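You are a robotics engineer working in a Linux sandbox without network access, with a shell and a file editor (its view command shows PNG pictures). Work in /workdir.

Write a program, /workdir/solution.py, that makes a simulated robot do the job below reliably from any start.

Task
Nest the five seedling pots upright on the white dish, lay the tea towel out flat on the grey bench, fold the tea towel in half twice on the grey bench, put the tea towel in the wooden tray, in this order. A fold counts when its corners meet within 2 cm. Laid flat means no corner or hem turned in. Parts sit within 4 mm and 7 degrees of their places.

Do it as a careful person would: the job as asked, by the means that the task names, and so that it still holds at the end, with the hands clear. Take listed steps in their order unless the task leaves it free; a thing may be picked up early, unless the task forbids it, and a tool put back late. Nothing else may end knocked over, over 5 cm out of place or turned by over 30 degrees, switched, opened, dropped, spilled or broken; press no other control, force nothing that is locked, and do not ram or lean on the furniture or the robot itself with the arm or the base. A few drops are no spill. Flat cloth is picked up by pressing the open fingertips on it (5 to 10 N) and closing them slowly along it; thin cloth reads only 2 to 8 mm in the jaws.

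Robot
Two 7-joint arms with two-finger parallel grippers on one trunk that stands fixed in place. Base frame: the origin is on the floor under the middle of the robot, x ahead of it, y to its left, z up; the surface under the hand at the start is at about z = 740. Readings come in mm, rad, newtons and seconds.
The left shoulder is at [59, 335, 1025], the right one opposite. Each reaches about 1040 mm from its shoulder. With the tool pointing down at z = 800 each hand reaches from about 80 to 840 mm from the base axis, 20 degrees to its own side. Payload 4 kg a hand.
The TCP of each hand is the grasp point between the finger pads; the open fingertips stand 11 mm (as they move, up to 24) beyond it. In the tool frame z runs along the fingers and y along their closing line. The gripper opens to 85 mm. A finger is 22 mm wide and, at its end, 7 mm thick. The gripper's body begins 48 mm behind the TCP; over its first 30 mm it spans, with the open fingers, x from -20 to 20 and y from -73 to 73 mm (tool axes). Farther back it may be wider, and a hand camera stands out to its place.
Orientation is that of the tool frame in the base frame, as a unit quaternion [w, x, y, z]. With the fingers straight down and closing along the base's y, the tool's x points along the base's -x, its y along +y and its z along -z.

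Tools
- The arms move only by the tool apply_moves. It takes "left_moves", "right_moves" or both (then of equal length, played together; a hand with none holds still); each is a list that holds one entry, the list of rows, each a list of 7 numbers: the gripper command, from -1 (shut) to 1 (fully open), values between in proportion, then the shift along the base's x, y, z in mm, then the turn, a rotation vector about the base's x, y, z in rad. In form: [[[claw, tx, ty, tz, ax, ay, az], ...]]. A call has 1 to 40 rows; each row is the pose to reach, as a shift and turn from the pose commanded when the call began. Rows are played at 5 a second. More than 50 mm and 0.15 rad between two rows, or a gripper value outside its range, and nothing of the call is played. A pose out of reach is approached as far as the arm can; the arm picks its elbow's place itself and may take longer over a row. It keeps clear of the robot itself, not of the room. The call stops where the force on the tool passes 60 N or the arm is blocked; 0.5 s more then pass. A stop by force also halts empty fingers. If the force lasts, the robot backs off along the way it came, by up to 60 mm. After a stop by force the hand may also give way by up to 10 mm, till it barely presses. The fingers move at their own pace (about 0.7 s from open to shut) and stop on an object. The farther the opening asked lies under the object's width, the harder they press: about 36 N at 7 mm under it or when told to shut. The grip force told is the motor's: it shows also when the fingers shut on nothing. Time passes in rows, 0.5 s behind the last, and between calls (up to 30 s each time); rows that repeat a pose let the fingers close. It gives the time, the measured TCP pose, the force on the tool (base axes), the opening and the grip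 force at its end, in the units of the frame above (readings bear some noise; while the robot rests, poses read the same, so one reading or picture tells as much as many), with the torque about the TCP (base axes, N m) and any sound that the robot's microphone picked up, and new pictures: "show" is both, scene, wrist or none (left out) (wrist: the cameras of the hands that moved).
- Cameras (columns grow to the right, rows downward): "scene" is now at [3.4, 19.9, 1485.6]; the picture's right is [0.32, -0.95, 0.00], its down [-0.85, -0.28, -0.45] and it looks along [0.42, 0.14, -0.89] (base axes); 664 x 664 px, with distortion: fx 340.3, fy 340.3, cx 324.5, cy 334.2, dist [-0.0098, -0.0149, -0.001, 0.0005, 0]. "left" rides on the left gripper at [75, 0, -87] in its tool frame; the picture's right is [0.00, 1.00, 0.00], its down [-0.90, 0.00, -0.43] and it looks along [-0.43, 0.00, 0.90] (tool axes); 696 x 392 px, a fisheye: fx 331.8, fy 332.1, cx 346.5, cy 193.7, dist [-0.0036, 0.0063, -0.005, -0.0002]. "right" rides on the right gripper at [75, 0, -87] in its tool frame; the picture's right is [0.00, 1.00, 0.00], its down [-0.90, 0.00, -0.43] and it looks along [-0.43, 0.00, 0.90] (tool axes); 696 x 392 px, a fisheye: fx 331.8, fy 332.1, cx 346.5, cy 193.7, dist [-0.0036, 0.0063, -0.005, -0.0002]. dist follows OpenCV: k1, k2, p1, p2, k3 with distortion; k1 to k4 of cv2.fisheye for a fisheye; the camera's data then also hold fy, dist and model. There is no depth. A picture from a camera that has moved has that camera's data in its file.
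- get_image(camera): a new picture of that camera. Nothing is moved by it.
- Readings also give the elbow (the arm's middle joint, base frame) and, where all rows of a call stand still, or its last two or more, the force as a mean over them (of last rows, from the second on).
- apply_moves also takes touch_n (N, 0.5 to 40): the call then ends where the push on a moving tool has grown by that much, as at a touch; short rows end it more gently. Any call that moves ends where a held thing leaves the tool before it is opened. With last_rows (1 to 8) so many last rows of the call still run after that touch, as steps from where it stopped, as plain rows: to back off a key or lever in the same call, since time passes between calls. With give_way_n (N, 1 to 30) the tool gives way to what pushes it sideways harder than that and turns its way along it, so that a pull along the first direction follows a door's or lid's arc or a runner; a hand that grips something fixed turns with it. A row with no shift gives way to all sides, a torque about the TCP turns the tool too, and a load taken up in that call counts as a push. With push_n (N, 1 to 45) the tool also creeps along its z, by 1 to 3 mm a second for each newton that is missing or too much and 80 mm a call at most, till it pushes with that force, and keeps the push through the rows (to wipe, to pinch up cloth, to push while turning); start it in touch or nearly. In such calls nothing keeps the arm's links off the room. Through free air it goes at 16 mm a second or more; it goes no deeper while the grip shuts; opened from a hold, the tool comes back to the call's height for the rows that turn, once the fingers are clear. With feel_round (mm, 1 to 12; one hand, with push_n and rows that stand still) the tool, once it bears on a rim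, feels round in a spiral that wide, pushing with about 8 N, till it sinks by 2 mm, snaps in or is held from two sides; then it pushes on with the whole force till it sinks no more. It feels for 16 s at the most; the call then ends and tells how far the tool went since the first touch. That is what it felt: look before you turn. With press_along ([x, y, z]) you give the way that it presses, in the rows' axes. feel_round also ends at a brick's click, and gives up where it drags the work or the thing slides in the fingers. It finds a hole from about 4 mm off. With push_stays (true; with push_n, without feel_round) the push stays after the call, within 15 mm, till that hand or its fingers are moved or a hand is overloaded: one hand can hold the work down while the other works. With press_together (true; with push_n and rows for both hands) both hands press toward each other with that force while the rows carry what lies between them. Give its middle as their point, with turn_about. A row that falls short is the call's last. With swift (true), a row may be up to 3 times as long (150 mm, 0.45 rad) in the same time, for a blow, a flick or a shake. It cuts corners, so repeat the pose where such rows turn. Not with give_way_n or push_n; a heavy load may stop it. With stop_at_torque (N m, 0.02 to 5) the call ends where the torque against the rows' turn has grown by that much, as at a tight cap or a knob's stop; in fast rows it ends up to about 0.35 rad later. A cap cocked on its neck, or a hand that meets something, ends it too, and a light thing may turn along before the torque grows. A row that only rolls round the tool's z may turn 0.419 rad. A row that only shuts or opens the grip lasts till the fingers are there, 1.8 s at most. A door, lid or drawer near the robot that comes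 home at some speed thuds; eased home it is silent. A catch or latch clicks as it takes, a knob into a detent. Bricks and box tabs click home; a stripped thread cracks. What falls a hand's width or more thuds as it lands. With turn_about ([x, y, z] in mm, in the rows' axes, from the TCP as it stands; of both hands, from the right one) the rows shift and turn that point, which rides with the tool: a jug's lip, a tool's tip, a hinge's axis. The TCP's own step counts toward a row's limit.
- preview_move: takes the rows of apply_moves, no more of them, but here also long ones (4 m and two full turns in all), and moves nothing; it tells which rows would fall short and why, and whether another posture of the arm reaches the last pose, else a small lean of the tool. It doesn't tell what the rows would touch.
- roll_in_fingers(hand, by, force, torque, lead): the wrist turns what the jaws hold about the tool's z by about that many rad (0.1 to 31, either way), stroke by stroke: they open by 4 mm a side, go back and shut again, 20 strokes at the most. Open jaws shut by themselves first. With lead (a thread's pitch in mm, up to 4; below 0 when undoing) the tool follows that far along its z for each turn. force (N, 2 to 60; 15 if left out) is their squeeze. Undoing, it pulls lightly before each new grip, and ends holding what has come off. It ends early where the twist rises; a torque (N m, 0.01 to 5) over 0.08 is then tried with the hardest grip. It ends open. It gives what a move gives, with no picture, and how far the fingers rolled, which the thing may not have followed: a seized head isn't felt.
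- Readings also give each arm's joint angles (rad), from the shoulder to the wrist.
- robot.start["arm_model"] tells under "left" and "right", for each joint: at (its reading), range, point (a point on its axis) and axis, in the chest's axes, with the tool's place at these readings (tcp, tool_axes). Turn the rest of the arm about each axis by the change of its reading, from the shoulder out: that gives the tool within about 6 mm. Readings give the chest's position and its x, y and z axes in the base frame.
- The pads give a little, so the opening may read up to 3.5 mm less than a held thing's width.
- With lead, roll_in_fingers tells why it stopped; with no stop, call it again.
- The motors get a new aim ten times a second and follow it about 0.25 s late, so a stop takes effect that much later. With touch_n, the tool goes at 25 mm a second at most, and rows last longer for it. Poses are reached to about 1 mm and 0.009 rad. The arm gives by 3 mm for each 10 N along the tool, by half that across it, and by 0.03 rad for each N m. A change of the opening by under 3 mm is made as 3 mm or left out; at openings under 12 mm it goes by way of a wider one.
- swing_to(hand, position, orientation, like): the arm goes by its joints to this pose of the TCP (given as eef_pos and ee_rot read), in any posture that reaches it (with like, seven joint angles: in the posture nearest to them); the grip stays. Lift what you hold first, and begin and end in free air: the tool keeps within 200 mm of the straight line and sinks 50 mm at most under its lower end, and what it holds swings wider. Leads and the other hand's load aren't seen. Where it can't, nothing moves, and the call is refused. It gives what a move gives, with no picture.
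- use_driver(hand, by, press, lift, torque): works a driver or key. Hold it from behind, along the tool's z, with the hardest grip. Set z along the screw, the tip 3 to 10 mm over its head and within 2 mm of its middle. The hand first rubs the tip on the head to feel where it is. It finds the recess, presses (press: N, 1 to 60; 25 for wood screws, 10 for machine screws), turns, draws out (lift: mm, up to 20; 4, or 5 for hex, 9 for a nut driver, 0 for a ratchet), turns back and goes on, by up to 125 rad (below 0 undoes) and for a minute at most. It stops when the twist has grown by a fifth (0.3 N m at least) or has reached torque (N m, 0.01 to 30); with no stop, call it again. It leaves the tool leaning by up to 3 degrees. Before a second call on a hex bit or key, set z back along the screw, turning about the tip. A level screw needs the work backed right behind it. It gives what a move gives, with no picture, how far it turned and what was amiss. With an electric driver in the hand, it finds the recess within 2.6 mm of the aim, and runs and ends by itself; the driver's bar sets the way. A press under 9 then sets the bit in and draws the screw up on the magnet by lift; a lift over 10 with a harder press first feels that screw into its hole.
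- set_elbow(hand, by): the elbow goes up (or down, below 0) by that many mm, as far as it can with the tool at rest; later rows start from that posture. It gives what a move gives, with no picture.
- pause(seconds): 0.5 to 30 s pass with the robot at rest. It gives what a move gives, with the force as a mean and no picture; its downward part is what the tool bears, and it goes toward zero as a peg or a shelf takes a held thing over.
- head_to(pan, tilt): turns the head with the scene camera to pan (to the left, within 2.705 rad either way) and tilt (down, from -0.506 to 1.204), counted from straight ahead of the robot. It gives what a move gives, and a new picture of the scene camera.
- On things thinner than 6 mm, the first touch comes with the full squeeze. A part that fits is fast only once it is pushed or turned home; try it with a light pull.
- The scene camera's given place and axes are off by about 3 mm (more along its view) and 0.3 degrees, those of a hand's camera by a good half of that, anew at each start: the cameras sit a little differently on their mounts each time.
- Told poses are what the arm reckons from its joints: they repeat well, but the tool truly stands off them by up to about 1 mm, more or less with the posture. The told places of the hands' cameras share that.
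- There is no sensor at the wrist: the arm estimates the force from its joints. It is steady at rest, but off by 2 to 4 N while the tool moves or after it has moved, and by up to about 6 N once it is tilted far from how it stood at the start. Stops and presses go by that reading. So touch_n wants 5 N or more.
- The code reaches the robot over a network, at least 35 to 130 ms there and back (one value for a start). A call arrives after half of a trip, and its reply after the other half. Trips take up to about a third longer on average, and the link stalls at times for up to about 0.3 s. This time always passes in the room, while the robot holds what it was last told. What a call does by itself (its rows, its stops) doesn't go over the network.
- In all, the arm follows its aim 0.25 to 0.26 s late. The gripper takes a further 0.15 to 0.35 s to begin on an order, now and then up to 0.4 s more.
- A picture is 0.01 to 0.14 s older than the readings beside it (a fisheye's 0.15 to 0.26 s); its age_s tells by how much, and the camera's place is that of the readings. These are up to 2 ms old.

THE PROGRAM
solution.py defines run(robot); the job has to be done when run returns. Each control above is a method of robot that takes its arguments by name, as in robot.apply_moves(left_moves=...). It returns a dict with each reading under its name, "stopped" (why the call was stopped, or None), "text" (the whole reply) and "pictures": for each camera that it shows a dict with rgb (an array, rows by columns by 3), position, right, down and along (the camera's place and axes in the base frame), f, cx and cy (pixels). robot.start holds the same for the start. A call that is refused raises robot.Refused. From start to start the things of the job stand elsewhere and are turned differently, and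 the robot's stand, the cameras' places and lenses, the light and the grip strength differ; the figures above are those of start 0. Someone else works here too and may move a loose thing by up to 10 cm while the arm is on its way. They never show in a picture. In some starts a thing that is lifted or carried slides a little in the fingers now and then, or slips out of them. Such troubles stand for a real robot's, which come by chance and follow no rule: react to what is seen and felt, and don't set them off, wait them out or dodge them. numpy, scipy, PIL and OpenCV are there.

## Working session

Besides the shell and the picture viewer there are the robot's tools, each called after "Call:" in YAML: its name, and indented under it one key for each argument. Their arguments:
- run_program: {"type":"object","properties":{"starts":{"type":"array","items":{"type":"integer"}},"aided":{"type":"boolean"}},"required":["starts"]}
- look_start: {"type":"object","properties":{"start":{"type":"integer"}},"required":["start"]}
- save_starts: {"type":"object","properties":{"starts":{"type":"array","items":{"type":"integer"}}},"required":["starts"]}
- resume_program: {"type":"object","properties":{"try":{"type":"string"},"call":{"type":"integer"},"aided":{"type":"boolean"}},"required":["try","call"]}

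Start 0 reads:
time_s: 0.0
left_eef_pos: [501.5, 560.8, 993.0]
left_ee_rot: [0.0, 0.0, 1.0, 0.0]
left_contact_force: [0.0, 0.0, 0.0]
left_torque: [0.0, 0.0, 0.0]
left_finger_gap: 85.3
left_finger_force: 0.0
left_joint angles: [-0.119, 0.529, 0.604, 1.398, -0.3, 1.307, -2.403]
left_elbow: [273.1, 362.1, 1385.9]
right_eef_pos: [373.2, 45.4, 1058.6]
right_ee_rot: [0.0, 0.0, 1.0, 0.0]
right_contact_force: [0.0, 0.0, 0.0]
right_torque: [0.0, 0.0, 0.0]
right_finger_gap: 85.3
right_finger_force: 0.0
right_joint angles: [0.867, 0.435, -0.007, 1.258, 0.003, 1.449, 2.267]
right_elbow: [178.9, -198.0, 1406.0]
chest position: [-0.0, -0.0, 1024.7]
chest axes: [[1.0, 0.0, 0.0], [0.0, 1.0, 0.0], [0.0, 0.0, 1.0]]
head pan, tilt: [0.323, 1.107]
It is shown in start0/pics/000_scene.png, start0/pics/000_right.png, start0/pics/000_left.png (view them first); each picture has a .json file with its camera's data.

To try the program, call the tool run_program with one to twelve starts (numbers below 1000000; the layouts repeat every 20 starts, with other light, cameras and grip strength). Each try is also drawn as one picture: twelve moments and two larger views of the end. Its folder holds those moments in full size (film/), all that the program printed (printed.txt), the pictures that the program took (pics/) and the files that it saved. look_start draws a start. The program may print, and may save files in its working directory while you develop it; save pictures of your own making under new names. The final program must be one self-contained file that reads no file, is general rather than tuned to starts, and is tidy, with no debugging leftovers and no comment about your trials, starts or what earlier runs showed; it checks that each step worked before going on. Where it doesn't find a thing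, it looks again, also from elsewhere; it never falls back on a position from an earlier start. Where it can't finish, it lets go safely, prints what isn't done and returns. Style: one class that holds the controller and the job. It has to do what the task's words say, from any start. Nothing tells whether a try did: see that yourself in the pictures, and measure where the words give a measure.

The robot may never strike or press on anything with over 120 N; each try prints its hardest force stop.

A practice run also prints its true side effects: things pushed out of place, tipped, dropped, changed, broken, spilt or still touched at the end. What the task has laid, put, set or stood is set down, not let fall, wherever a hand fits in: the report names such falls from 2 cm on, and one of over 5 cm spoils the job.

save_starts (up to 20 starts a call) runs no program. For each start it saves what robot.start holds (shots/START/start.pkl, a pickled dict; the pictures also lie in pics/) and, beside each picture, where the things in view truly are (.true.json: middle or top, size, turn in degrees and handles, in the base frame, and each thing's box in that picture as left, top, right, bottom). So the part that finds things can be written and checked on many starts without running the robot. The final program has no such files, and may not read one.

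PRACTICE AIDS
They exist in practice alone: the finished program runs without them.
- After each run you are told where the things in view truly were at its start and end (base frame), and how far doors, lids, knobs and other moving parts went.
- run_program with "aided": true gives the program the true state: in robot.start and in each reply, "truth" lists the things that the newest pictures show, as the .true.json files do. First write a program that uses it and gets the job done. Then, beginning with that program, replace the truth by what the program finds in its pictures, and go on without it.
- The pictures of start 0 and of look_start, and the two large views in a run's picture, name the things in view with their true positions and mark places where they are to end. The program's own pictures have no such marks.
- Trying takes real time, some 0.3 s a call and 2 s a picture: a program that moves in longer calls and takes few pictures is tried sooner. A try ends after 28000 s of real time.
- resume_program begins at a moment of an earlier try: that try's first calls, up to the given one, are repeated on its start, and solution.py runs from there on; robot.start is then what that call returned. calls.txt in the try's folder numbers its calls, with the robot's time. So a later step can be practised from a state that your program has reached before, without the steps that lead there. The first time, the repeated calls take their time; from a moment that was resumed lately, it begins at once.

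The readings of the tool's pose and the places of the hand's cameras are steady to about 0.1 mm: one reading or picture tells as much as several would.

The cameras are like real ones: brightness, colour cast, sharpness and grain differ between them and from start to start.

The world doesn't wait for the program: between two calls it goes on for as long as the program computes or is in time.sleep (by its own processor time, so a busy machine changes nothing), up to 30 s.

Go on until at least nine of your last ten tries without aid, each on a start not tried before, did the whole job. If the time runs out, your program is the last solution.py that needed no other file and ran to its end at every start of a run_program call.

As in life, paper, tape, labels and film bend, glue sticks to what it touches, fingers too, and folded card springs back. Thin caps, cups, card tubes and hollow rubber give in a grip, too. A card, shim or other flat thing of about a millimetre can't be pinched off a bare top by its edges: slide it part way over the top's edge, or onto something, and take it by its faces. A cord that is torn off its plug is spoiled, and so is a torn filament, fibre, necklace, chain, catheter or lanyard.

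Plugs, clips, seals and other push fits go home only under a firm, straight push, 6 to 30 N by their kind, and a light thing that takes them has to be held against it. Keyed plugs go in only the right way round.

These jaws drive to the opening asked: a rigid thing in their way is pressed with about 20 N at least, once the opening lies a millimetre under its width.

```bash
cd /workdir; ls -laR . | head -50; cat start0/pics/*.json; nproc; free -g; python3 -c "import sys, cv2, scipy, numpy; print(sys.version, cv2.__version__, scipy.__version__, numpy.__version__)"; pip list 2>/dev/null
```

```text
.:
total 16
drwxr-xr-x  4 agent agent 4096 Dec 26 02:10 .
drwxr-xr-x 22 root  root  4096 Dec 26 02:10 ..
drwxr-xr-x  2 agent agent 4096 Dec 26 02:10 pics
drwxr-xr-x  3 agent agent 4096 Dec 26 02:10 start0

./pics:
total 8
drwxr-xr-x 2 agent agent 4096 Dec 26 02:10 .
drwxr-xr-x 4 agent agent 4096 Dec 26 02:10 ..

./start0:
total 12
drwxr-xr-x 3 agent agent 4096 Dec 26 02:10 .
drwxr-xr-x 4 agent agent 4096 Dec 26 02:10 ..
drwxr-xr-x 2 agent agent 4096 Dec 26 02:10 pics

./start0/pics:
total 1312
drwxr-xr-x 2 agent agent   4096 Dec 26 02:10 .
drwxr-xr-x 3 agent agent   4096 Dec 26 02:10 ..
-rw-r--r-- 1 agent agent    270 Jan  1  1970 000_left.json
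-rw-r--r-- 1 agent agent 376379 Jan  1  1970 000_left.png
-rw-r--r-- 1 agent agent    264 Jan  1  1970 000_right.json
-rw-r--r-- 1 agent agent 418013 Jan  1  1970 000_right.png
-rw-r--r-- 1 agent agent    270 Jan  1  1970 000_scene.json
-rw-r--r-- 1 agent agent 523111 Jan  1  1970 000_scene.png
{"position": [426.2, 560.3, 1080.5], "right": [-0.0022, 1.0, 0.0004], "down": [0.9031, 0.0018, 0.4296], "along": [0.4296, 0.0013, -0.9031], "f": 331.8, "cx": 346.5, "cy": 193.7, "fy": 332.1, "dist": [-0.0036, 0.0063, -0.005, -0.0002], "model": "fisheye", "age_s": 0.252}{"position": [299.1, 45.9, 1146.1], "right": [-0.0026, 1.0, -0.0], "down": [0.903, 0.0023, 0.4296], "along": [0.4296, 0.0011, -0.903], "f": 331.8, "cx": 346.5, "cy": 193.7, "fy": 332.1, "dist": [-0.0036, 0.0063, -0.005, -0.0002], "model": "fisheye", "age_s": 0.16}{"position": [3.4, 19.9, 1485.6], "right": [0.3177, -0.9482, 0.0], "down": [-0.8476, -0.284, -0.4482], "along": [0.425, 0.1424, -0.8939], "f": 340.3, "cx": 324.5, "cy": 334.2, "fy": 340.3, "dist": [-0.0098, -0.0149, -0.001, 0.0005, 0], "model": "radial", "age_s": 0.043}2
               total        used        free      shared  buff/cache   available
Mem:               3           0           3           0           0           3
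Swap:              0           0           0
3.13.15 (main, Aug  5 2026, 12:25:43) [GCC 15.3.0] 4.12.0 1.16.1 2.3.5
```

View /workdir/start0/pics/000_scene.png

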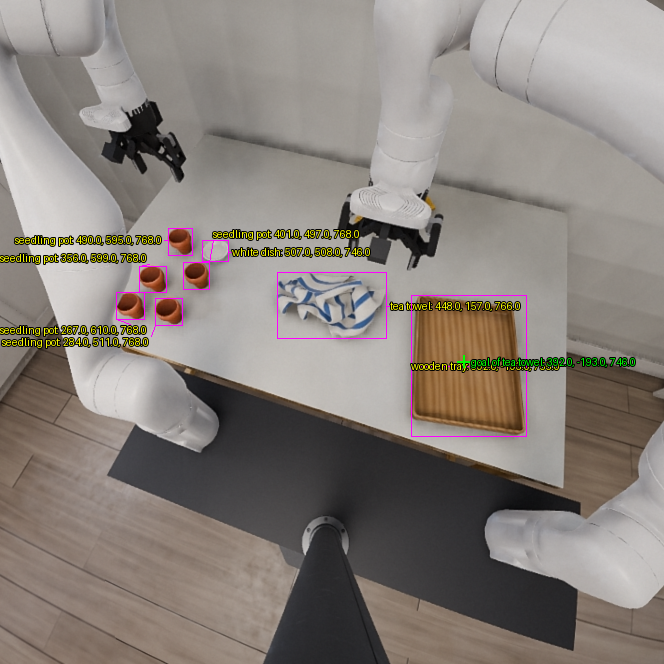

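View /workdir/start0/pics/000_right.png

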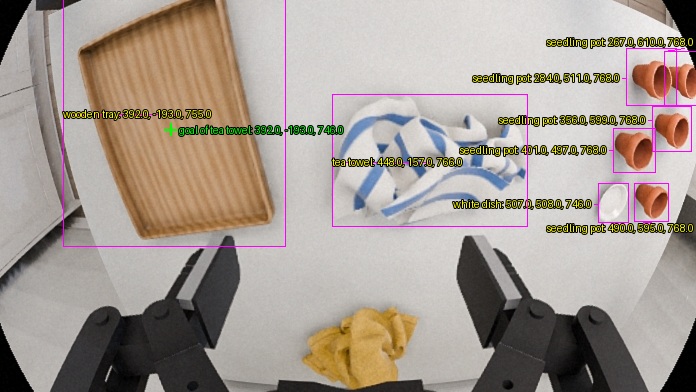

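View /workdir/start0/pics/000_left.png

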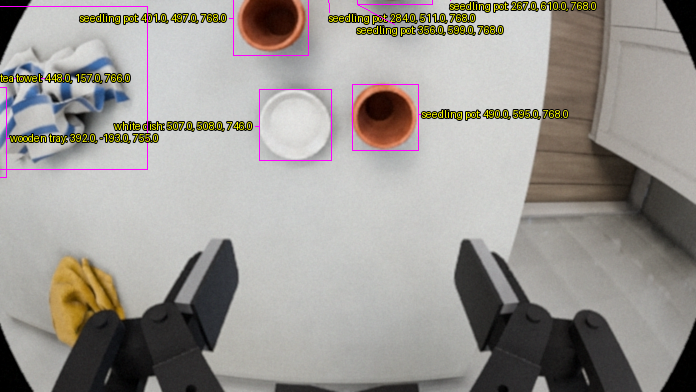

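Call:
save_starts:
  starts: [0,1,2,3,4,5,6,7,8,9,10,11,12,13,14,15,16,17,18,19]

```text
shots/0: start.pkl, pics/000_scene.true.json, pics/000_right.true.json, pics/000_left.true.json
shots/1: start.pkl, pics/000_scene.true.json, pics/000_right.true.json, pics/000_left.true.json
shots/2: start.pkl, pics/000_scene.true.json, pics/000_right.true.json, pics/000_left.true.json
shots/3: start.pkl, pics/000_scene.true.json, pics/000_right.true.json, pics/000_left.true.json
shots/4: start.pkl, pics/000_scene.true.json, pics/000_right.true.json, pics/000_left.true.json
shots/5: start.pkl, pics/000_scene.true.json, pics/000_right.true.json, pics/000_left.true.json
shots/6: start.pkl, pics/000_scene.true.json, pics/000_right.true.json, pics/000_left.true.json
shots/7: start.pkl, pics/000_scene.true.json, pics/000_right.true.json, pics/000_left.true.json
shots/8: start.pkl, pics/000_scene.true.json, pics/000_right.true.json, pics/000_left.true.json
shots/9: start.pkl, pics/000_scene.true.json, pics/000_right.true.json, pics/000_left.true.json
shots/10: start.pkl, pics/000_scene.true.json, pics/000_right.true.json, pics/000_left.true.json
shots/11: start.pkl, pics/000_scene.true.json, pics/000_right.true.json, pics/000_left.true.json
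shots/12: start.pkl, pics/000_scene.true.json, pics/000_right.true.json, pics/000_left.true.json
shots/13: start.pkl, pics/000_scene.true.json, pics/000_right.true.json, pics/000_left.true.json
shots/14: start.pkl, pics/000_scene.true.json, pics/000_right.true.json, pics/000_left.true.json
shots/15: start.pkl, pics/000_scene.true.json, pics/000_right.true.json, pics/000_left.true.json
shots/16: start.pkl, pics/000_scene.true.json, pics/000_right.true.json, pics/000_left.true.json
shots/17: start.pkl, pics/000_scene.true.json, pics/000_right.true.json, pics/000_left.true.json
shots/18: start.pkl, pics/000_scene.true.json, pics/000_right.true.json, pics/000_left.true.json
shots/19: start.pkl, pics/000_scene.true.json, pics/000_right.true.json, pics/000_left.true.json
```

```bash
cd /workdir; ls shots/0 shots/0/pics; cat shots/0/pics/000_scene.true.json; echo; cat shots/0/pics/000_right.true.json; echo; python3 -c "
import pickle
s=pickle.load(open('shots/0/start.pkl','rb'))
for k,v in s.items():
    if k=='pictures':
        for c,p in v.items():
            print(c,{a:(b if a!='rgb' else b.shape) for a,b in p.items()})
    else: print(k,repr(v))
"
```

```text
shots/0:
pics
start.pkl

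shots/0/pics:
000_left.json
000_left.png
000_left.true.json
000_right.json
000_right.png
000_right.true.json
000_scene.json
000_scene.png
000_scene.true.json
{"time_s": 0.0, "things": [{"name": "white dish", "centre": [507.0, 508.0, 746.0], "size": [74.0, 74.0, 12.0], "yaw": -81.0, "tilt": 0, "foot_top_z": [740.0, 752.0], "box": [202, 240, 228, 261]}, {"name": "seedling pot", "centre": [267.0, 610.0, 768.0], "size": [58.0, 58.0, 56.0], "yaw": -66.0, "tilt": 0, "foot_top_z": [740.0, 796.0], "box": [116, 292, 144, 319]}, {"name": "seedling pot", "centre": [284.0, 511.0, 768.0], "size": [58.0, 58.0, 56.0], "yaw": -86.0, "tilt": 0, "foot_top_z": [740.0, 796.0], "box": [155, 298, 182, 325]}, {"name": "seedling pot", "centre": [356.0, 599.0, 768.0], "size": [58.0, 58.0, 56.0], "yaw": -85.0, "tilt": 0, "foot_top_z": [740.0, 796.0], "box": [139, 266, 166, 292]}, {"name": "seedling pot", "centre": [401.0, 497.0, 768.0], "size": [58.0, 58.0, 56.0], "yaw": -69.0, "tilt": 0, "foot_top_z": [740.0, 796.0], "box": [183, 262, 209, 289]}, {"name": "seedling pot", "centre": [490.0, 595.0, 768.0], "size": [58.0, 58.0, 56.0], "yaw": -90.0, "tilt": 0, "foot_top_z": [740.0, 796.0], "box": [168, 228, 192, 255]}, {"name": "tea towel", "centre": [448.0, 157.0, 766.0], "corners": [[391.0, 271.0, 742.0], [389.0, 51.0, 755.0], [526.0, 28.0, 756.0], [466.0, 305.0, 741.0]], "top_z": 818.0, "own_corners": [[466.0, 305.0, 741.0], [388.0, 156.0, 743.0], [527.0, 67.0, 741.0], [435.0, 152.0, 816.0]], "lies_open": 0.2, "box": [277, 272, 386, 338]}, {"name": "grey bench", "top": [580.0, 180.0, 740.0], "size": [1210.0, 790.0], "yaw": 90.0}, {"name": "linen tray", "top": [392.0, -193.0, 746.0], "size": [223.0, 298.0], "yaw": -81.0}, {"name": "wooden tray", "centre": [392.0, -193.0, 755.0], "size": [235.0, 310.0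, 30.0], "yaw": -81.0, "tilt": 0, "foot_top_z": [740.0, 770.0], "box": [411, 295, 526, 436]}]}
{"time_s": 0.0, "things": [{"name": "white dish", "centre": [507.0, 508.0, 746.0], "size": [74.0, 74.0, 12.0], "yaw": -81.0, "tilt": 0, "foot_top_z": [740.0, 752.0], "box": [598, 183, 628, 222]}, {"name": "seedling pot", "centre": [267.0, 610.0, 768.0], "size": [58.0, 58.0, 56.0], "yaw": -66.0, "tilt": 0, "foot_top_z": [740.0, 796.0], "box": [664, 51, 705, 105]}, {"name": "seedling pot", "centre": [284.0, 511.0, 768.0], "size": [58.0, 58.0, 56.0], "yaw": -86.0, "tilt": 0, "foot_top_z": [740.0, 796.0], "box": [626, 48, 676, 105]}, {"name": "seedling pot", "centre": [356.0, 599.0, 768.0], "size": [58.0, 58.0, 56.0], "yaw": -85.0, "tilt": 0, "foot_top_z": [740.0, 796.0], "box": [652, 106, 691, 151]}, {"name": "seedling pot", "centre": [401.0, 497.0, 768.0], "size": [58.0, 58.0, 56.0], "yaw": -69.0, "tilt": 0, "foot_top_z": [740.0, 796.0], "box": [613, 128, 655, 172]}, {"name": "seedling pot", "centre": [490.0, 595.0, 768.0], "size": [58.0, 58.0, 56.0], "yaw": -90.0, "tilt": 0, "foot_top_z": [740.0, 796.0], "box": [634, 183, 668, 221]}, {"name": "tea towel", "centre": [448.0, 157.0, 766.0], "corners": [[391.0, 271.0, 742.0], [389.0, 51.0, 755.0], [526.0, 28.0, 756.0], [466.0, 305.0, 741.0]], "top_z": 818.0, "own_corners": [[466.0, 305.0, 741.0], [388.0, 156.0, 743.0], [527.0, 67.0, 741.0], [435.0, 152.0, 816.0]], "lies_open": 0.2, "box": [332, 94, 527, 226]}, {"name": "grey bench", "top": [580.0, 180.0, 740.0], "size": [1210.0, 790.0], "yaw": 90.0}, {"name": "linen tray", "top": [392.0, -193.0, 746.0], "size": [223.0, 298.0], "yaw": -81.0}, {"name": "wooden tray", "centre": [392.0, -193.0, 755.0], "size": [235.0, 310.0, 30.0], "yaw": -81.0, "tilt": 0, "foot_top_z": [740.0, 770.0],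 "box": [63, -20, 285, 246]}]}
stopped None
text 'time_s: 0.0\nleft_eef_pos: [501.5, 560.8, 993.0]\nleft_ee_rot: [0.0, 0.0, 1.0, 0.0]\nleft_contact_force: [0.0, 0.0, 0.0]\nleft_torque: [0.0, 0.0, 0.0]\nleft_finger_gap: 85.3\nleft_finger_force: 0.0\nleft_joint angles: [-0.119, 0.529, 0.604, 1.398, -0.3, 1.307, -2.403]\nleft_elbow: [273.1, 362.1, 1385.9]\nright_eef_pos: [373.2, 45.4, 1058.6]\nright_ee_rot: [0.0, 0.0, 1.0, 0.0]\nright_contact_force: [0.0, 0.0, 0.0]\nright_torque: [0.0, 0.0, 0.0]\nright_finger_gap: 85.3\nright_finger_force: 0.0\nright_joint angles: [0.867, 0.435, -0.007, 1.258, 0.003, 1.449, 2.267]\nright_elbow: [178.9, -198.0, 1406.0]\nchest position: [-0.0, -0.0, 1024.7]\nchest axes: [[1.0, 0.0, 0.0], [0.0, 1.0, 0.0], [0.0, 0.0, 1.0]]\nhead pan, tilt: [0.323, 1.107]'
time_s 0.0
left_eef_pos [501.5, 560.8, 993.0]
left_ee_rot [0.0, 0.0, 1.0, 0.0]
left_contact_force [0.0, 0.0, 0.0]
left_torque [0.0, 0.0, 0.0]
left_finger_gap 85.3
left_finger_force 0.0
left_joint angles [-0.119, 0.529, 0.604, 1.398, -0.3, 1.307, -2.403]
left_elbow [273.1, 362.1, 1385.9]
right_eef_pos [373.2, 45.4, 1058.6]
right_ee_rot [0.0, 0.0, 1.0, 0.0]
right_contact_force [0.0, 0.0, 0.0]
right_torque [0.0, 0.0, 0.0]
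right_finger_gap 85.3
right_finger_force 0.0
right_joint angles [0.867, 0.435, -0.007, 1.258, 0.003, 1.449, 2.267]
right_elbow [178.9, -198.0, 1406.0]
chest position [-0.0, -0.0, 1024.7]
chest axes [[1.0, 0.0, 0.0], [0.0, 1.0, 0.0], [0.0, 0.0, 1.0]]
head pan, tilt [0.323, 1.107]
scene {'position': array([   3.4,   19.9, 1485.6]), 'right': array([ 0.3177, -0.9482,  0.    ]), 'down': array([-0.8476, -0.284 , -0.4482]), 'along': array([ 0.425 ,  0.1424, -0.8939]), 'f': 340.3, 'cx': 324.5, 'cy': 334.2, 'fy': 340.3, 'dist': array([-0.0098, -0.0149, -0.001 ,  0.0005,  0.    ]), 'model': 'radial', 'age_s': 0.043, 'rgb': (664, 664, 3)}
right {'position': array([ 299.1,   45.9, 1146.1]), 'right': array([-0.0026,  1.    , -0.    ]), 'down': array([0.903 , 0.0023, 0.4296]), 'along': array([ 0.4296,  0.0011, -0.903 ]), 'f': 331.8, 'cx': 346.5, 'cy': 193.7, 'fy': 332.1, 'dist': array([-0.0036,  0.0063, -0.005 , -0.0002]), 'model': 'fisheye', 'age_s': 0.16, 'rgb': (392, 696, 3)}
left {'position': array([ 426.2,  560.3, 1080.5]), 'right': array([-2.2e-03,  1.0e+00,  4.0e-04]), 'down': array([0.9031, 0.0018, 0.4296]), 'along': array([ 0.4296,  0.0013, -0.9031]), 'f': 331.8, 'cx': 346.5, 'cy': 193.7, 'fy': 332.1, 'dist': array([-0.0036,  0.0063, -0.005 , -0.0002]), 'model': 'fisheye', 'age_s': 0.252, 'rgb': (392, 696, 3)}
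arm_model {'left': {'at': [-0.11903, 0.52831, 0.60441, 1.39871, -0.30107, 1.30795, -2.40419], 'range': [[-3.05433, 3.05433], [-2.19911, 2.19911], [-3.05433, 3.05433], [0.03491, 2.53073], [-3.05433, 3.05433], [-2.04204, 2.04204], [-3.05433, 3.05433]], 'point': [[60.0, 330.0, -128.4], [59.4, 335.3, 0.0], [163.9, 354.3, 181.7], [272.9, 362.0, 361.6], [425.6, 492.5, 305.4], [501.4, 561.2, 277.8], [501.4, 561.0, 110.4]], 'axis': [[0.0, 0.0, -1.0], [-0.1187, 0.9929, 0.0], [0.5005, 0.0598, 0.8637], [-0.585, 0.7587, 0.2864], [0.7145, 0.6493, -0.2606], [-0.6725, 0.7401, 0.0002], [-0.0007, -0.0004, -1.0]], 'slides': [False, False, False, False, False, False, False], 'tcp': [501.3, 560.9, -31.7], 'tool_axes': [[-1.0, -0.0002, 0.0007], [-0.0002, 1.0, -0.0004], [-0.0007, -0.0004, -1.0]]}, 'right': {'at': [0.8683, 0.43494, -0.00698, 1.25803, 0.00279, 1.44915, 2.26701], 'range': [[-3.05433, 3.05433], [-2.19911, 2.19911], [-3.05433, 3.05433], [0.03491, 2.53073], [-3.05433, 3.05433], [-2.04204, 2.04204], [-3.05433, 3.05433]], 'point': [[60.0, -330.0, -128.4], [64.1, -333.5, 0.0], [126.2, -270.0, 190.8], [178.6, -198.2, 381.6], [306.3, -35.3, 356.3], [373.6, 45.5, 343.4], [373.4, 45.5, 175.9]], 'axis': [[0.0, 0.0, 1.0], [-0.7632, 0.6462, 0.0], [-0.2722, -0.3215, -0.9069], [-0.7673, 0.6413, 0.003], [-0.6363, -0.7618, 0.1217], [-0.7675, 0.6411, 0.0002], [0.0004, 0.0003, 1.0]], 'slides': [False, False, False, False, False, False, False], 'tcp': [373.3, 45.5, 33.9], 'tool_axes': [[-1.0, -0.0003, 0.0004], [-0.0003, 1.0, -0.0003], [-0.0004, -0.0003, -1.0]]}}
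```

```bash
cd /workdir; mkdir -p viz; python3 -c "
import pickle,numpy as np,cv2
for g in range(4):
    ims=[]
    for i in range(g*5,g*5+5):
        s=pickle.load(open(f'shots/{i}/start.pkl','rb'))
        im=s['pictures']['scene']['rgb'][:,:,::-1].copy()
        cv2.putText(im,str(i),(10,30),0,1,(0,0,255),2)
        ims.append(im)
    ims.append(ims[0]*0)
    cv2.imwrite(f'viz/scenes{g}.png',np.vstack([np.hstack(ims[:3]),np.hstack(ims[3:])]))
"
```

```text
(no output)
```

View /workdir/viz/scenes0.png

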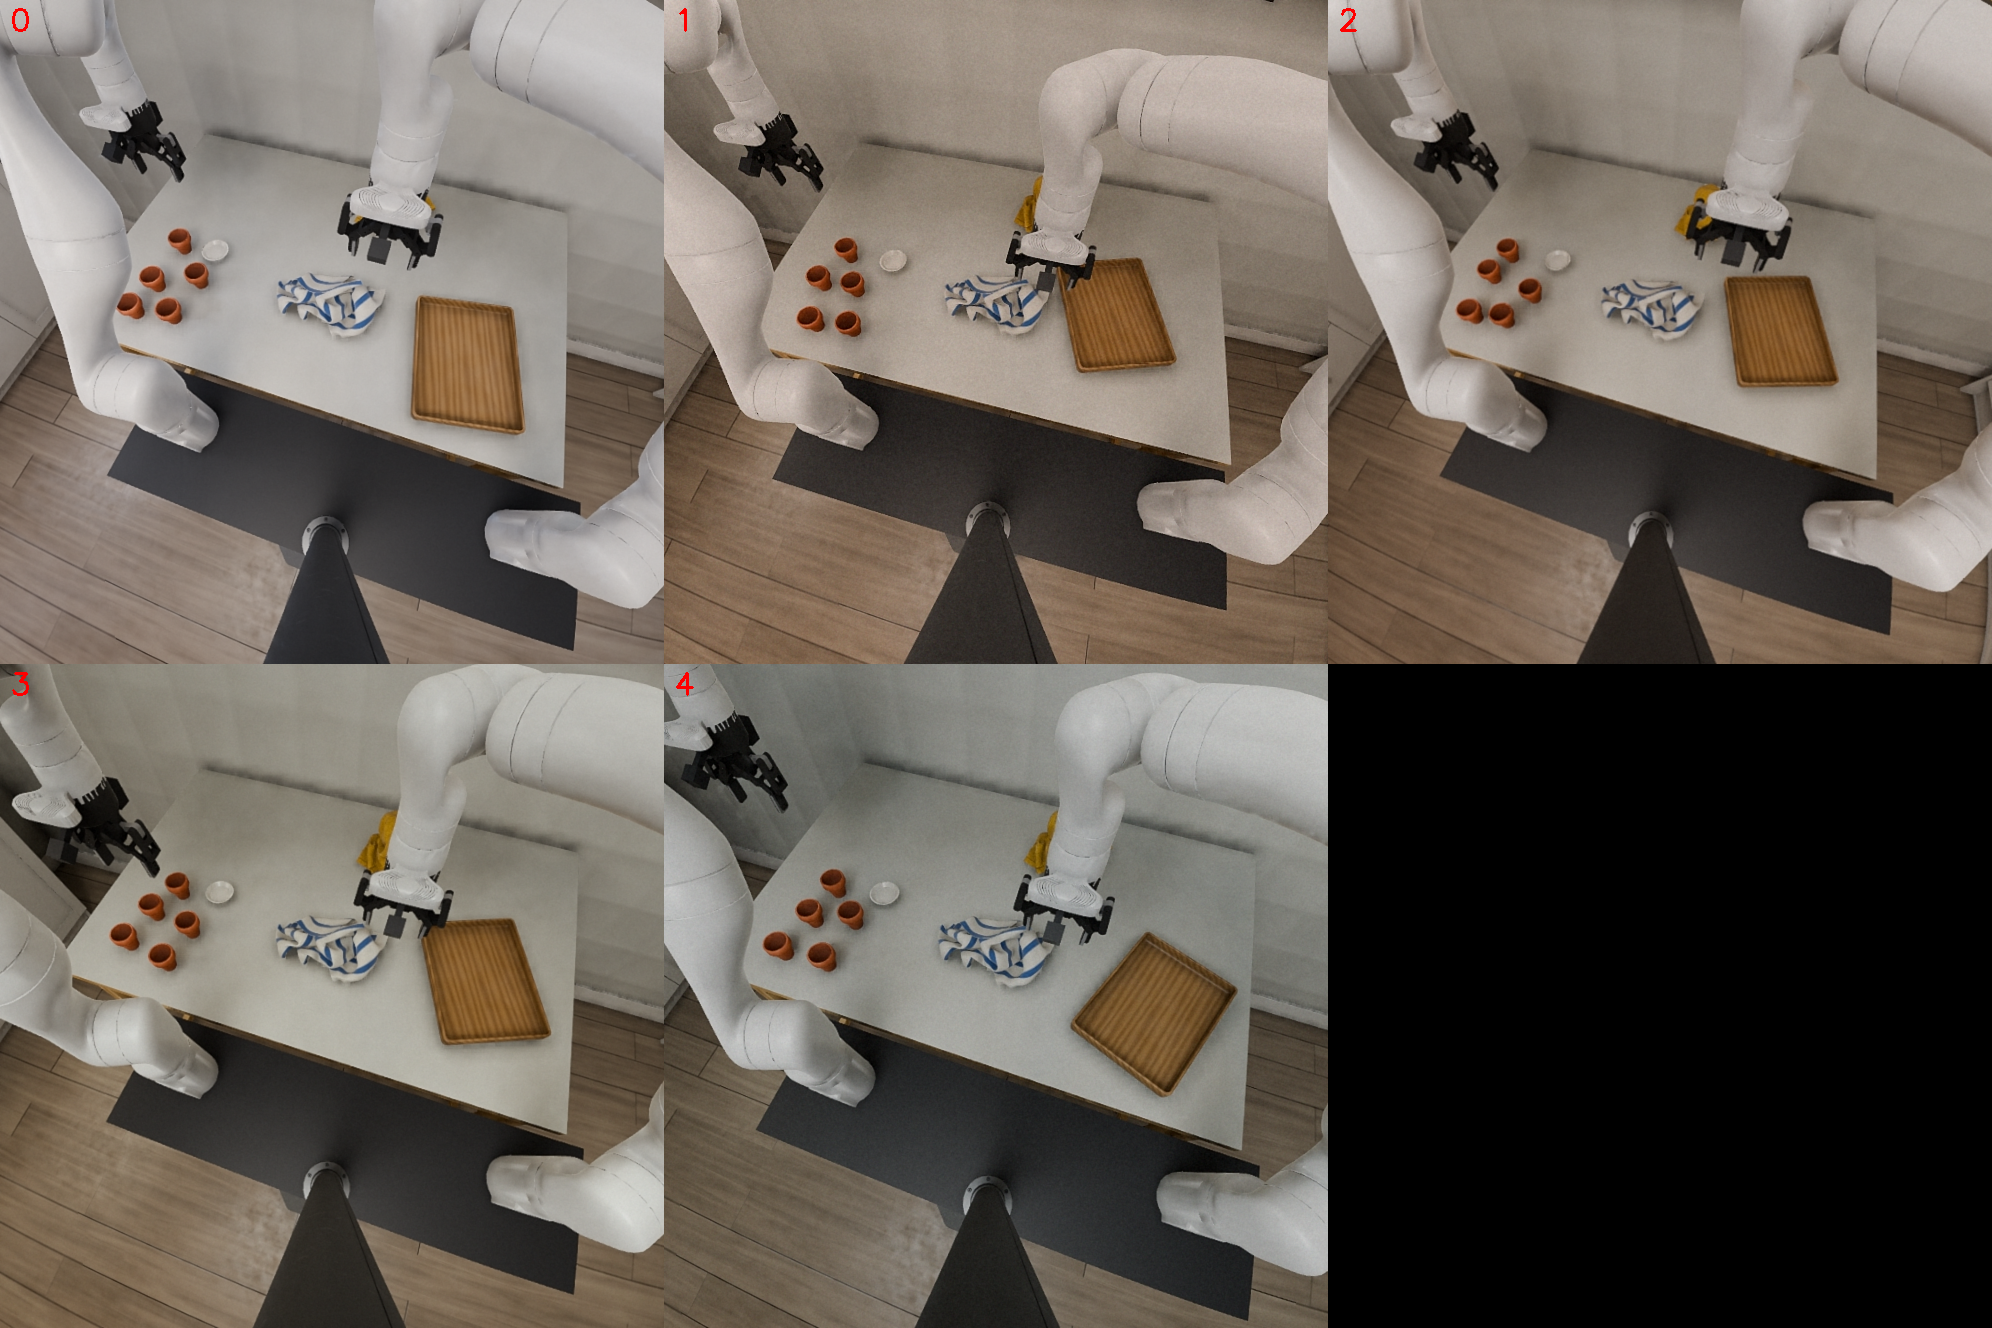

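View /workdir/viz/scenes1.png

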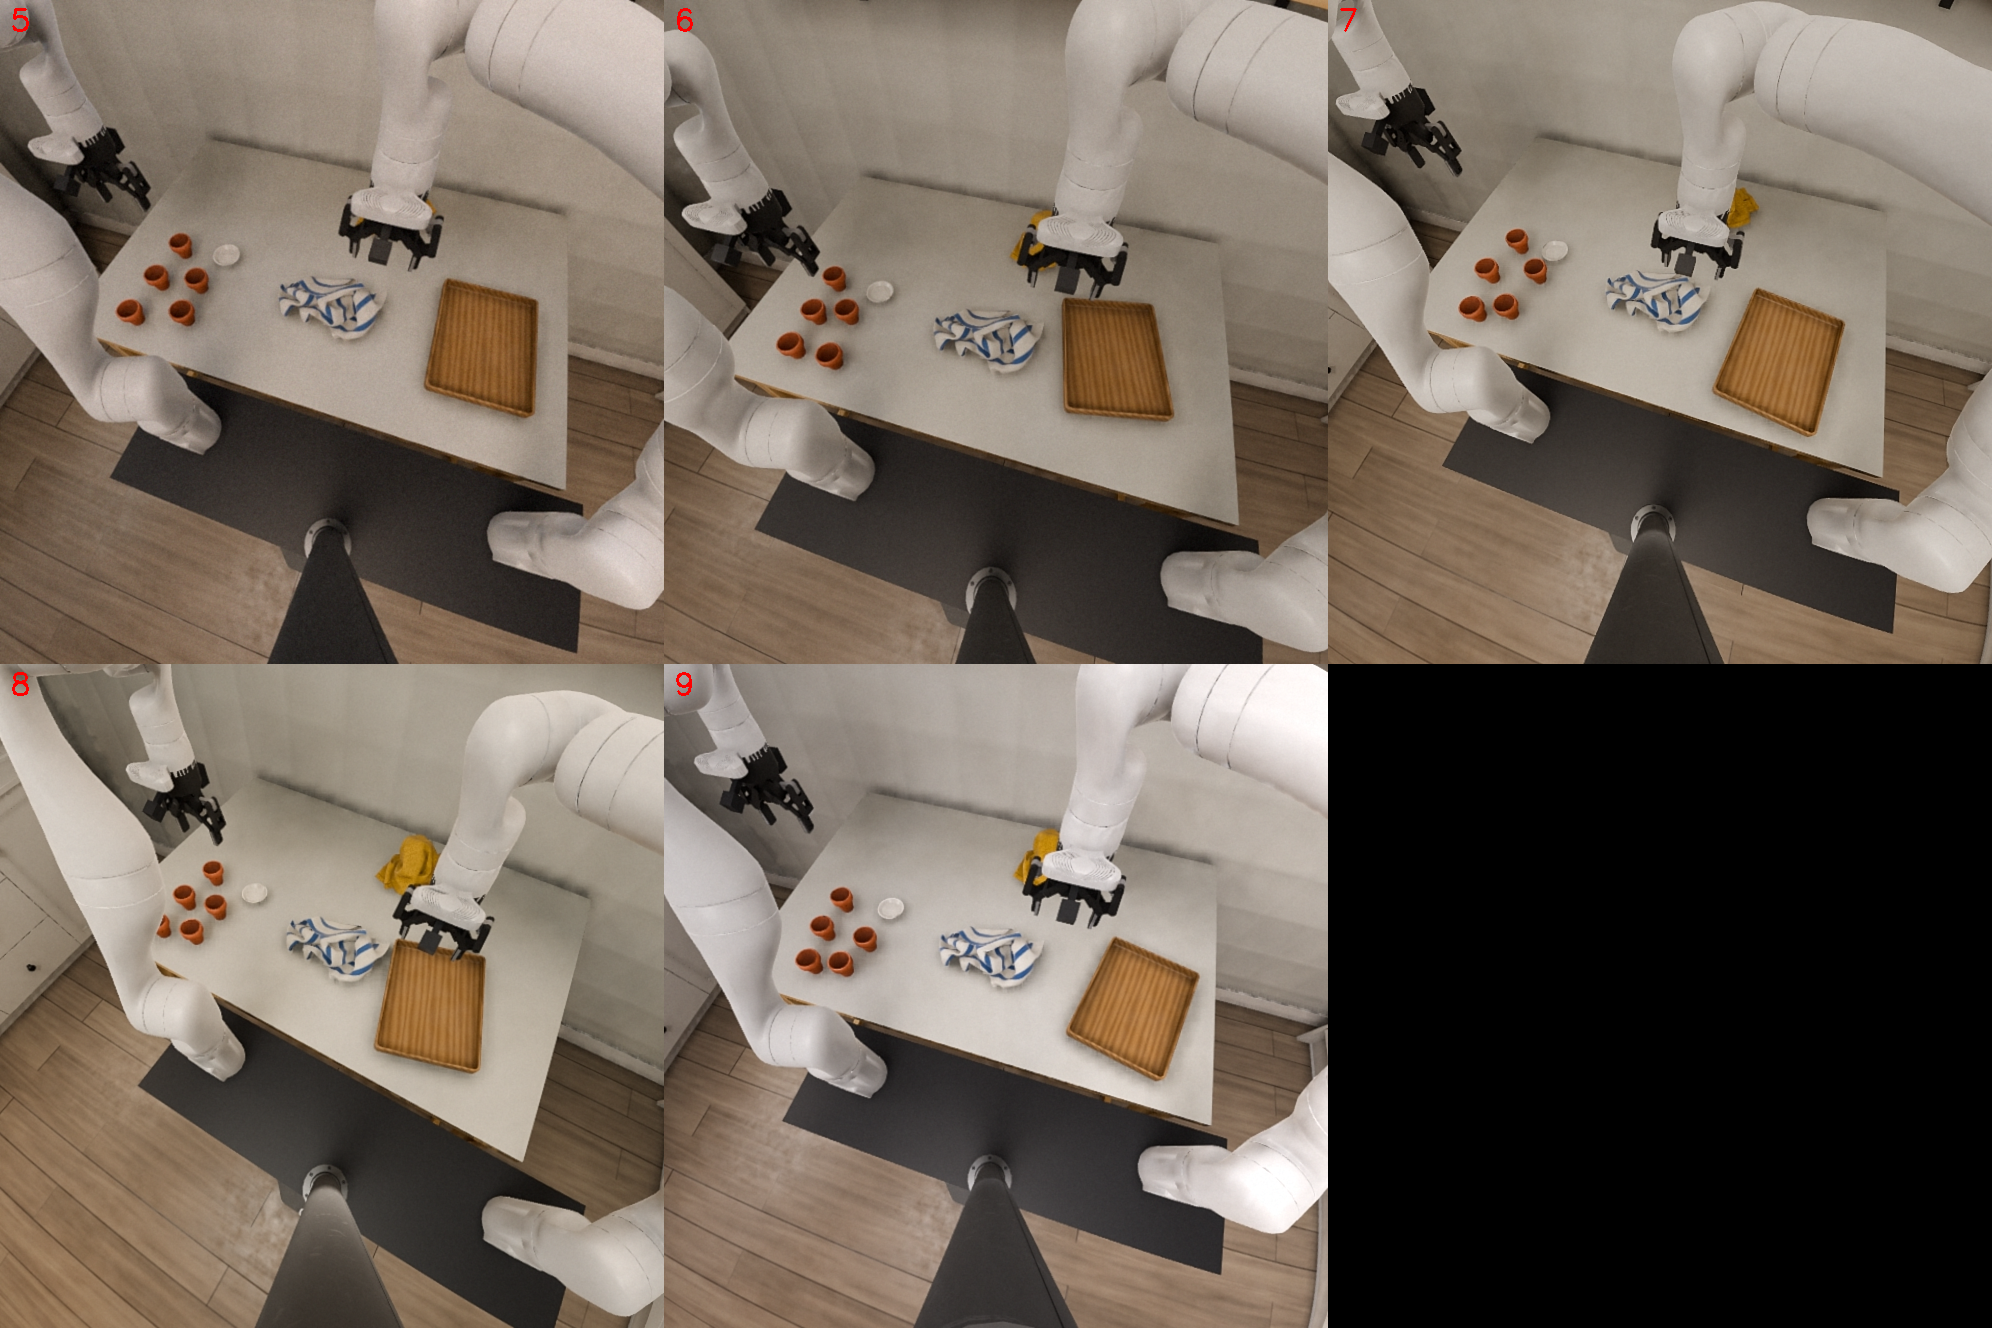

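```bash
cd /workdir; python3 -c "
import json,pickle
for i in range(20):
    seen={}
    for c in ['scene','left','right']:
        for t in json.load(open(f'shots/{i}/pics/000_{c}.true.json'))['things']:
            seen[(t['name'],tuple(t.get('centre',t.get('top'))))]=t
    s=pickle.load(open(f'shots/{i}/start.pkl','rb'))
    print('---',i,s['left_eef_pos'],s['right_eef_pos'],s['head pan, tilt'],s['chest position'],s['pictures']['scene']['position'],s['pictures']['scene']['f'])
    pots=[t for k,t in seen.items() if k[0]=='seedling pot']
    print('  pots',pots[0]['size'],[[int(v) for v in t['centre'][:2]] for t in pots],set(t['tilt'] for t in pots))
    for k,t in seen.items():
        if k[0] in('seedling pot','linen tray'): continue
        print('  ',k[0],[int(v) for v in k[1]],t.get('size',''),t.get('yaw',''),t.get('lies_open',''),t.get('top_z',''))
"
```

```text
--- 0 [501.5, 560.8, 993.0] [373.2, 45.4, 1058.6] [0.323, 1.107] [-0.0, -0.0, 1024.7] [   3.4   19.9 1485.6] 340.3
  pots [58.0, 58.0, 56.0] [[267, 610], [284, 511], [356, 599], [401, 497], [490, 595]] {0}
   white dish [507, 508, 746] [74.0, 74.0, 12.0] -81.0  
   tea towel [448, 157, 766]   0.2 818.0
   grey bench [580, 180, 740] [1210.0, 790.0] 90.0  
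   wooden tray [392, -193, 755] [235.0, 310.0, 30.0] -81.0  
--- 1 [491.5, 568.9, 993.5] [376.1, 1.1, 987.7] [0.253, 1.119] [-0.1, -0.2, 1024.7] [   4.1   15.6 1484.3] 329.5
  pots [58.0, 58.0, 56.0] [[268, 535], [279, 438], [386, 573], [390, 477], [491, 543]] {0}
   white dish [506, 419, 746] [74.0, 74.0, 12.0] -80.0  
   tea towel [448, 107, 766]   0.2 818.0
   grey bench [580, 130, 740] [1210.0, 790.0] 90.0  
   wooden tray [488, -188, 755] [235.0, 310.0, 30.0] -71.0  
--- 2 [483.9, 576.7, 1011.2] [377.0, 1.2, 1076.4] [0.298, 1.094] [-0.0, 0.0, 1024.9] [   4.7   18.7 1486.4] 325.4
  pots [58.0, 58.0, 56.0] [[278, 589], [291, 503], [407, 607], [382, 470], [490, 595]] {0}
   white dish [516, 462, 746] [74.0, 74.0, 12.0] -72.0  
   tea towel [448, 157, 766]   0.2 818.0
   grey bench [580, 180, 740] [1210.0, 790.0] 90.0  
   wooden tray [477, -170, 755] [235.0, 310.0, 30.0] -72.0  
--- 3 [324.1, 481.3, 1036.6] [375.7, 18.9, 993.4] [0.318, 1.152] [0.0, 0.2, 1024.7] [5.0000e-01 1.8600e+01 1.4828e+03] 348.5
  pots [58.0, 58.0, 56.0] [[300, 631], [278, 513], [401, 613], [380, 501], [483, 583]] {0}
   white dish [514, 488, 746] [74.0, 74.0, 12.0] -100.0  
   tea towel [448, 157, 766]   0.2 818.0
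   grey bench [580, 180, 740] [1210.0, 790.0] 90.0  
   wooden tray [470, -206, 755] [235.0, 310.0, 30.0] -68.0  
--- 4 [440.7, 617.1, 1029.9] [375.1, 28.8, 980.0] [0.33, 1.138] [-0.1, -0.2, 1024.8] [1.2000e+00 1.9500e+01 1.4836e+03] 366.9
  pots [58.0, 58.0, 56.0] [[275, 618], [282, 508], [380, 598], [407, 502], [480, 590]] {0}
   white dish [510, 474, 746] [74.0, 74.0, 12.0] -116.0  
   tea towel [448, 157, 766]   0.2 818.0
   grey bench [580, 180, 740] [1210.0, 790.0] 90.0  
   wooden tray [413, -221, 755] [235.0, 310.0, 30.0] -112.0  
--- 5 [398.1, 579.6, 1010.2] [373.4, 46.9, 1061.8] [0.323, 1.094] [-0.2, 0.1, 1024.8] [   4.2   20.2 1486.3] 339.8
  pots [58.0, 58.0, 56.0] [[256, 610], [295, 487], [370, 604], [393, 500], [485, 598]] {0}
   white dish [511, 482, 746] [74.0, 74.0, 12.0] -87.0  
   tea towel [448, 157, 766]   0.2 818.0
   grey bench [580, 180, 740] [1210.0, 790.0] 90.0  
   wooden tray [456, -225, 755] [235.0, 310.0, 30.0] -89.0  
--- 6 [330.7, 494.4, 1029.5] [376.3, 11.4, 1080.2] [0.288, 1.009] [0.1, 0.1, 1024.7] [  10.3   19.7 1492.1] 348.2
  pots [58.0, 58.0, 56.0] [[276, 593], [276, 488], [380, 594], [404, 513], [494, 600]] {0}
   white dish [505, 479, 746] [74.0, 74.0, 12.0] -76.0  
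   tea towel [448, 157, 766]   0.2 818.0
   grey bench [580, 180, 740] [1210.0, 790.0] 90.0  
   wooden tray [482, -148, 755] [235.0, 310.0, 30.0] -79.0  
--- 7 [427.7, 617.1, 1049.3] [370.3, 66.4, 1014.9] [0.321, 1.114] [0.1, -0.0, 1024.8] [   3.    19.6 1485. ] 325.7
  pots [58.0, 58.0, 56.0] [[257, 577], [290, 500], [374, 605], [413, 481], [491, 579]] {0}
   white dish [509, 482, 746] [74.0, 74.0, 12.0] -85.0  
   tea towel [448, 157, 766]   0.2 818.0
   grey bench [580, 180, 740] [1210.0, 790.0] 90.0  
   wooden tray [382, -178, 755] [235.0, 310.0, 30.0] -98.0  
--- 8 [414.9, 577.5, 997.1] [374.5, 34.8, 1013.0] [0.515, 1.127] [0.0, 0.0, 1024.8] [  -2.7   30.1 1484.2] 328.1
  pots [58.0, 58.0, 56.0] [[263, 690], [290, 597], [373, 691], [388, 593], [487, 679]] {0}
   white dish [498, 548, 746] [74.0, 74.0, 12.0] -69.0  
   tea towel [448, 257, 766]   0.2 818.0
   grey bench [580, 280, 740] [1210.0, 790.0] 90.0  
   wooden tray [422, -31, 755] [235.0, 310.0, 30.0] -75.0  
--- 9 [456.2, 598.4, 1035.2] [376.2, 3.8, 1052.5] [0.304, 1.143] [-0.1, -0.0, 1024.8] [1.3000e+00 1.7900e+01 1.4832e+03] 325.4
  pots [58.0, 58.0, 56.0] [[273, 582], [290, 500], [376, 601], [377, 475], [480, 598]] {0}
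   white dish [508, 472, 746] [74.0, 74.0, 12.0] -96.0  
   tea towel [448, 157, 766]   0.2 818.0
   grey bench [580, 180, 740] [1210.0, 790.0] 90.0  
   wooden tray [414, -227, 755] [235.0, 310.0, 30.0] -103.0  
--- 10 [384.3, 547.1, 1071.1] [370.4, 67.2, 993.5] [0.284, 1.073] [-0.0, -0.0, 1024.7] [   6.3   18.2 1487.7] 369.2
  pots [58.0, 58.0, 56.0] [[297, 580], [281, 494], [401, 599], [391, 511], [490, 595]] {0}
   white dish [512, 497, 746] [74.0, 74.0, 12.0] -107.0  
   tea towel [448, 157, 766]   0.2 818.0
   grey bench [580, 180, 740] [1210.0, 790.0] 90.0  
   wooden tray [407, -212, 755] [235.0, 310.0, 30.0] -87.0  
--- 11 [329.1, 494.1, 1043.6] [374.9, 28.2, 1050.0] [0.311, 1.04] [0.2, 0.1, 1024.7] [   7.9   20.6 1489.9] 375.3
  pots [58.0, 58.0, 56.0] [[295, 610], [288, 516], [414, 623], [381, 491], [490, 595]] {0}
   white dish [511, 464, 746] [74.0, 74.0, 12.0] -113.0  
   tea towel [448, 157, 766]   0.2 818.0
   grey bench [580, 180, 740] [1210.0, 790.0] 90.0  
   wooden tray [454, -158, 755] [235.0, 310.0, 30.0] -114.0  
--- 12 [496.5, 564.3, 980.1] [454.3, 71.2, 1043.7] [0.321, 1.112] [0.2, 0.1, 1024.7] [   3.1   19.6 1485.2] 331.1
  pots [58.0, 58.0, 56.0] [[308, 633], [280, 522], [401, 580], [406, 486], [492, 583]] {0}
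   white dish [508, 472, 746] [74.0, 74.0, 12.0] -90.0  
   tea towel [448, 157, 766]   0.2 818.0
   grey bench [580, 180, 740] [1210.0, 790.0] 90.0  
   wooden tray [489, -127, 755] [235.0, 310.0, 30.0] -79.0  
   yellow t-shirt [808, 74, 772]   0.2 851.0
--- 13 [431.3, 566.8, 1084.7] [375.5, 22.0, 1001.4] [0.304, 1.049] [0.0, 0.0, 1024.8] [   7.5   19.8 1489.3] 366.2
  pots [58.0, 58.0, 56.0] [[268, 621], [285, 520], [380, 618], [387, 501], [483, 596]] {0}
   white dish [506, 463, 746] [74.0, 74.0, 12.0] -71.0  
   tea towel [448, 157, 766]   0.2 818.0
   grey bench [580, 180, 740] [1210.0, 790.0] 90.0  
   wooden tray [454, -137, 755] [235.0, 310.0, 30.0] -74.0  
--- 14 [479.9, 580.1, 1002.6] [375.6, 21.9, 999.5] [0.201, 1.133] [-0.1, -0.1, 1024.8] [   3.6   12.1 1483.9] 350.6
  pots [58.0, 58.0, 56.0] [[267, 541], [291, 450], [394, 567], [405, 480], [490, 545]] {0}
   white dish [504, 430, 746] [74.0, 74.0, 12.0] -94.0  
   tea towel [448, 107, 766]   0.2 818.0
   grey bench [580, 130, 740] [1210.0, 790.0] 90.0  
   wooden tray [415, -196, 755] [235.0, 310.0, 30.0] -116.0  
--- 15 [484.8, 576.0, 996.6] [374.7, 35.0, 1030.8] [0.29, 1.098] [0.1, -0.1, 1024.8] [   4.7   18.1 1486.1] 344.4
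  pots [58.0, 58.0, 56.0] [[255, 600], [280, 487], [369, 623], [392, 496], [481, 583]] {0}
   white dish [509, 488, 746] [74.0, 74.0, 12.0] -78.0  
   tea towel [448, 157, 766]   0.2 818.0
   grey bench [580, 180, 740] [1210.0, 790.0] 90.0  
   wooden tray [487, -132, 755] [235.0, 310.0, 30.0] -91.0  
--- 16 [468.1, 610.7, 1025.0] [376.2, 0.7, 1047.3] [0.332, 0.991] [-0.0, -0.0, 1024.6] [  10.3   22.8 1493.2] 332.3
  pots [58.0, 58.0, 56.0] [[289, 593], [292, 488], [384, 603], [380, 471], [489, 587]] {0}
   white dish [509, 449, 746] [74.0, 74.0, 12.0] -51.0  
   tea towel [448, 157, 766]   0.2 818.0
   grey bench [580, 180, 740] [1210.0, 790.0] 90.0  
   wooden tray [480, -169, 755] [235.0, 310.0, 30.0] -113.0  
--- 17 [416.0, 469.2, 1082.5] [371.5, 59.8, 1019.3] [0.297, 1.115] [-0.1, 0.0, 1024.7] [   3.2   18.1 1485. ] 330.1
  pots [58.0, 58.0, 56.0] [[271, 582], [291, 492], [398, 606], [413, 498], [491, 591]] {0}
   white dish [511, 481, 746] [74.0, 74.0, 12.0] -95.0  
   tea towel [448, 157, 766]   0.2 818.0
   grey bench [580, 180, 740] [1210.0, 790.0] 90.0  
   wooden tray [408, -139, 755] [235.0, 310.0, 30.0] -92.0  
--- 18 [461.5, 527.1, 1074.2] [376.5, 5.4, 1029.3] [0.295, 1.098] [0.1, -0.0, 1024.9] [   4.4   18.4 1486.1] 337.6
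  pots [58.0, 58.0, 56.0] [[282, 580], [294, 488], [391, 615], [376, 469], [479, 599]] {0}
   white dish [505, 456, 746] [74.0, 74.0, 12.0] -94.0  
   tea towel [448, 157, 766]   0.2 818.0
   grey bench [580, 180, 740] [1210.0, 790.0] 90.0  
   wooden tray [430, -182, 755] [235.0, 310.0, 30.0] -85.0  
--- 19 [461.0, 631.0, 1025.3] [375.9, 10.3, 1018.5] [0.353, 1.189] [-0.1, 0.0, 1024.7] [  -2.6   19.7 1480.7] 328.0
  pots [58.0, 58.0, 56.0] [[276, 634], [279, 493], [389, 590], [414, 478], [480, 592]] {0}
   white dish [506, 476, 746] [74.0, 74.0, 12.0] -85.0  
   tea towel [448, 157, 766]   0.2 818.0
   grey bench [580, 180, 740] [1210.0, 790.0] 90.0  
   wooden tray [420, -229, 755] [235.0, 310.0, 30.0] -116.0  
```

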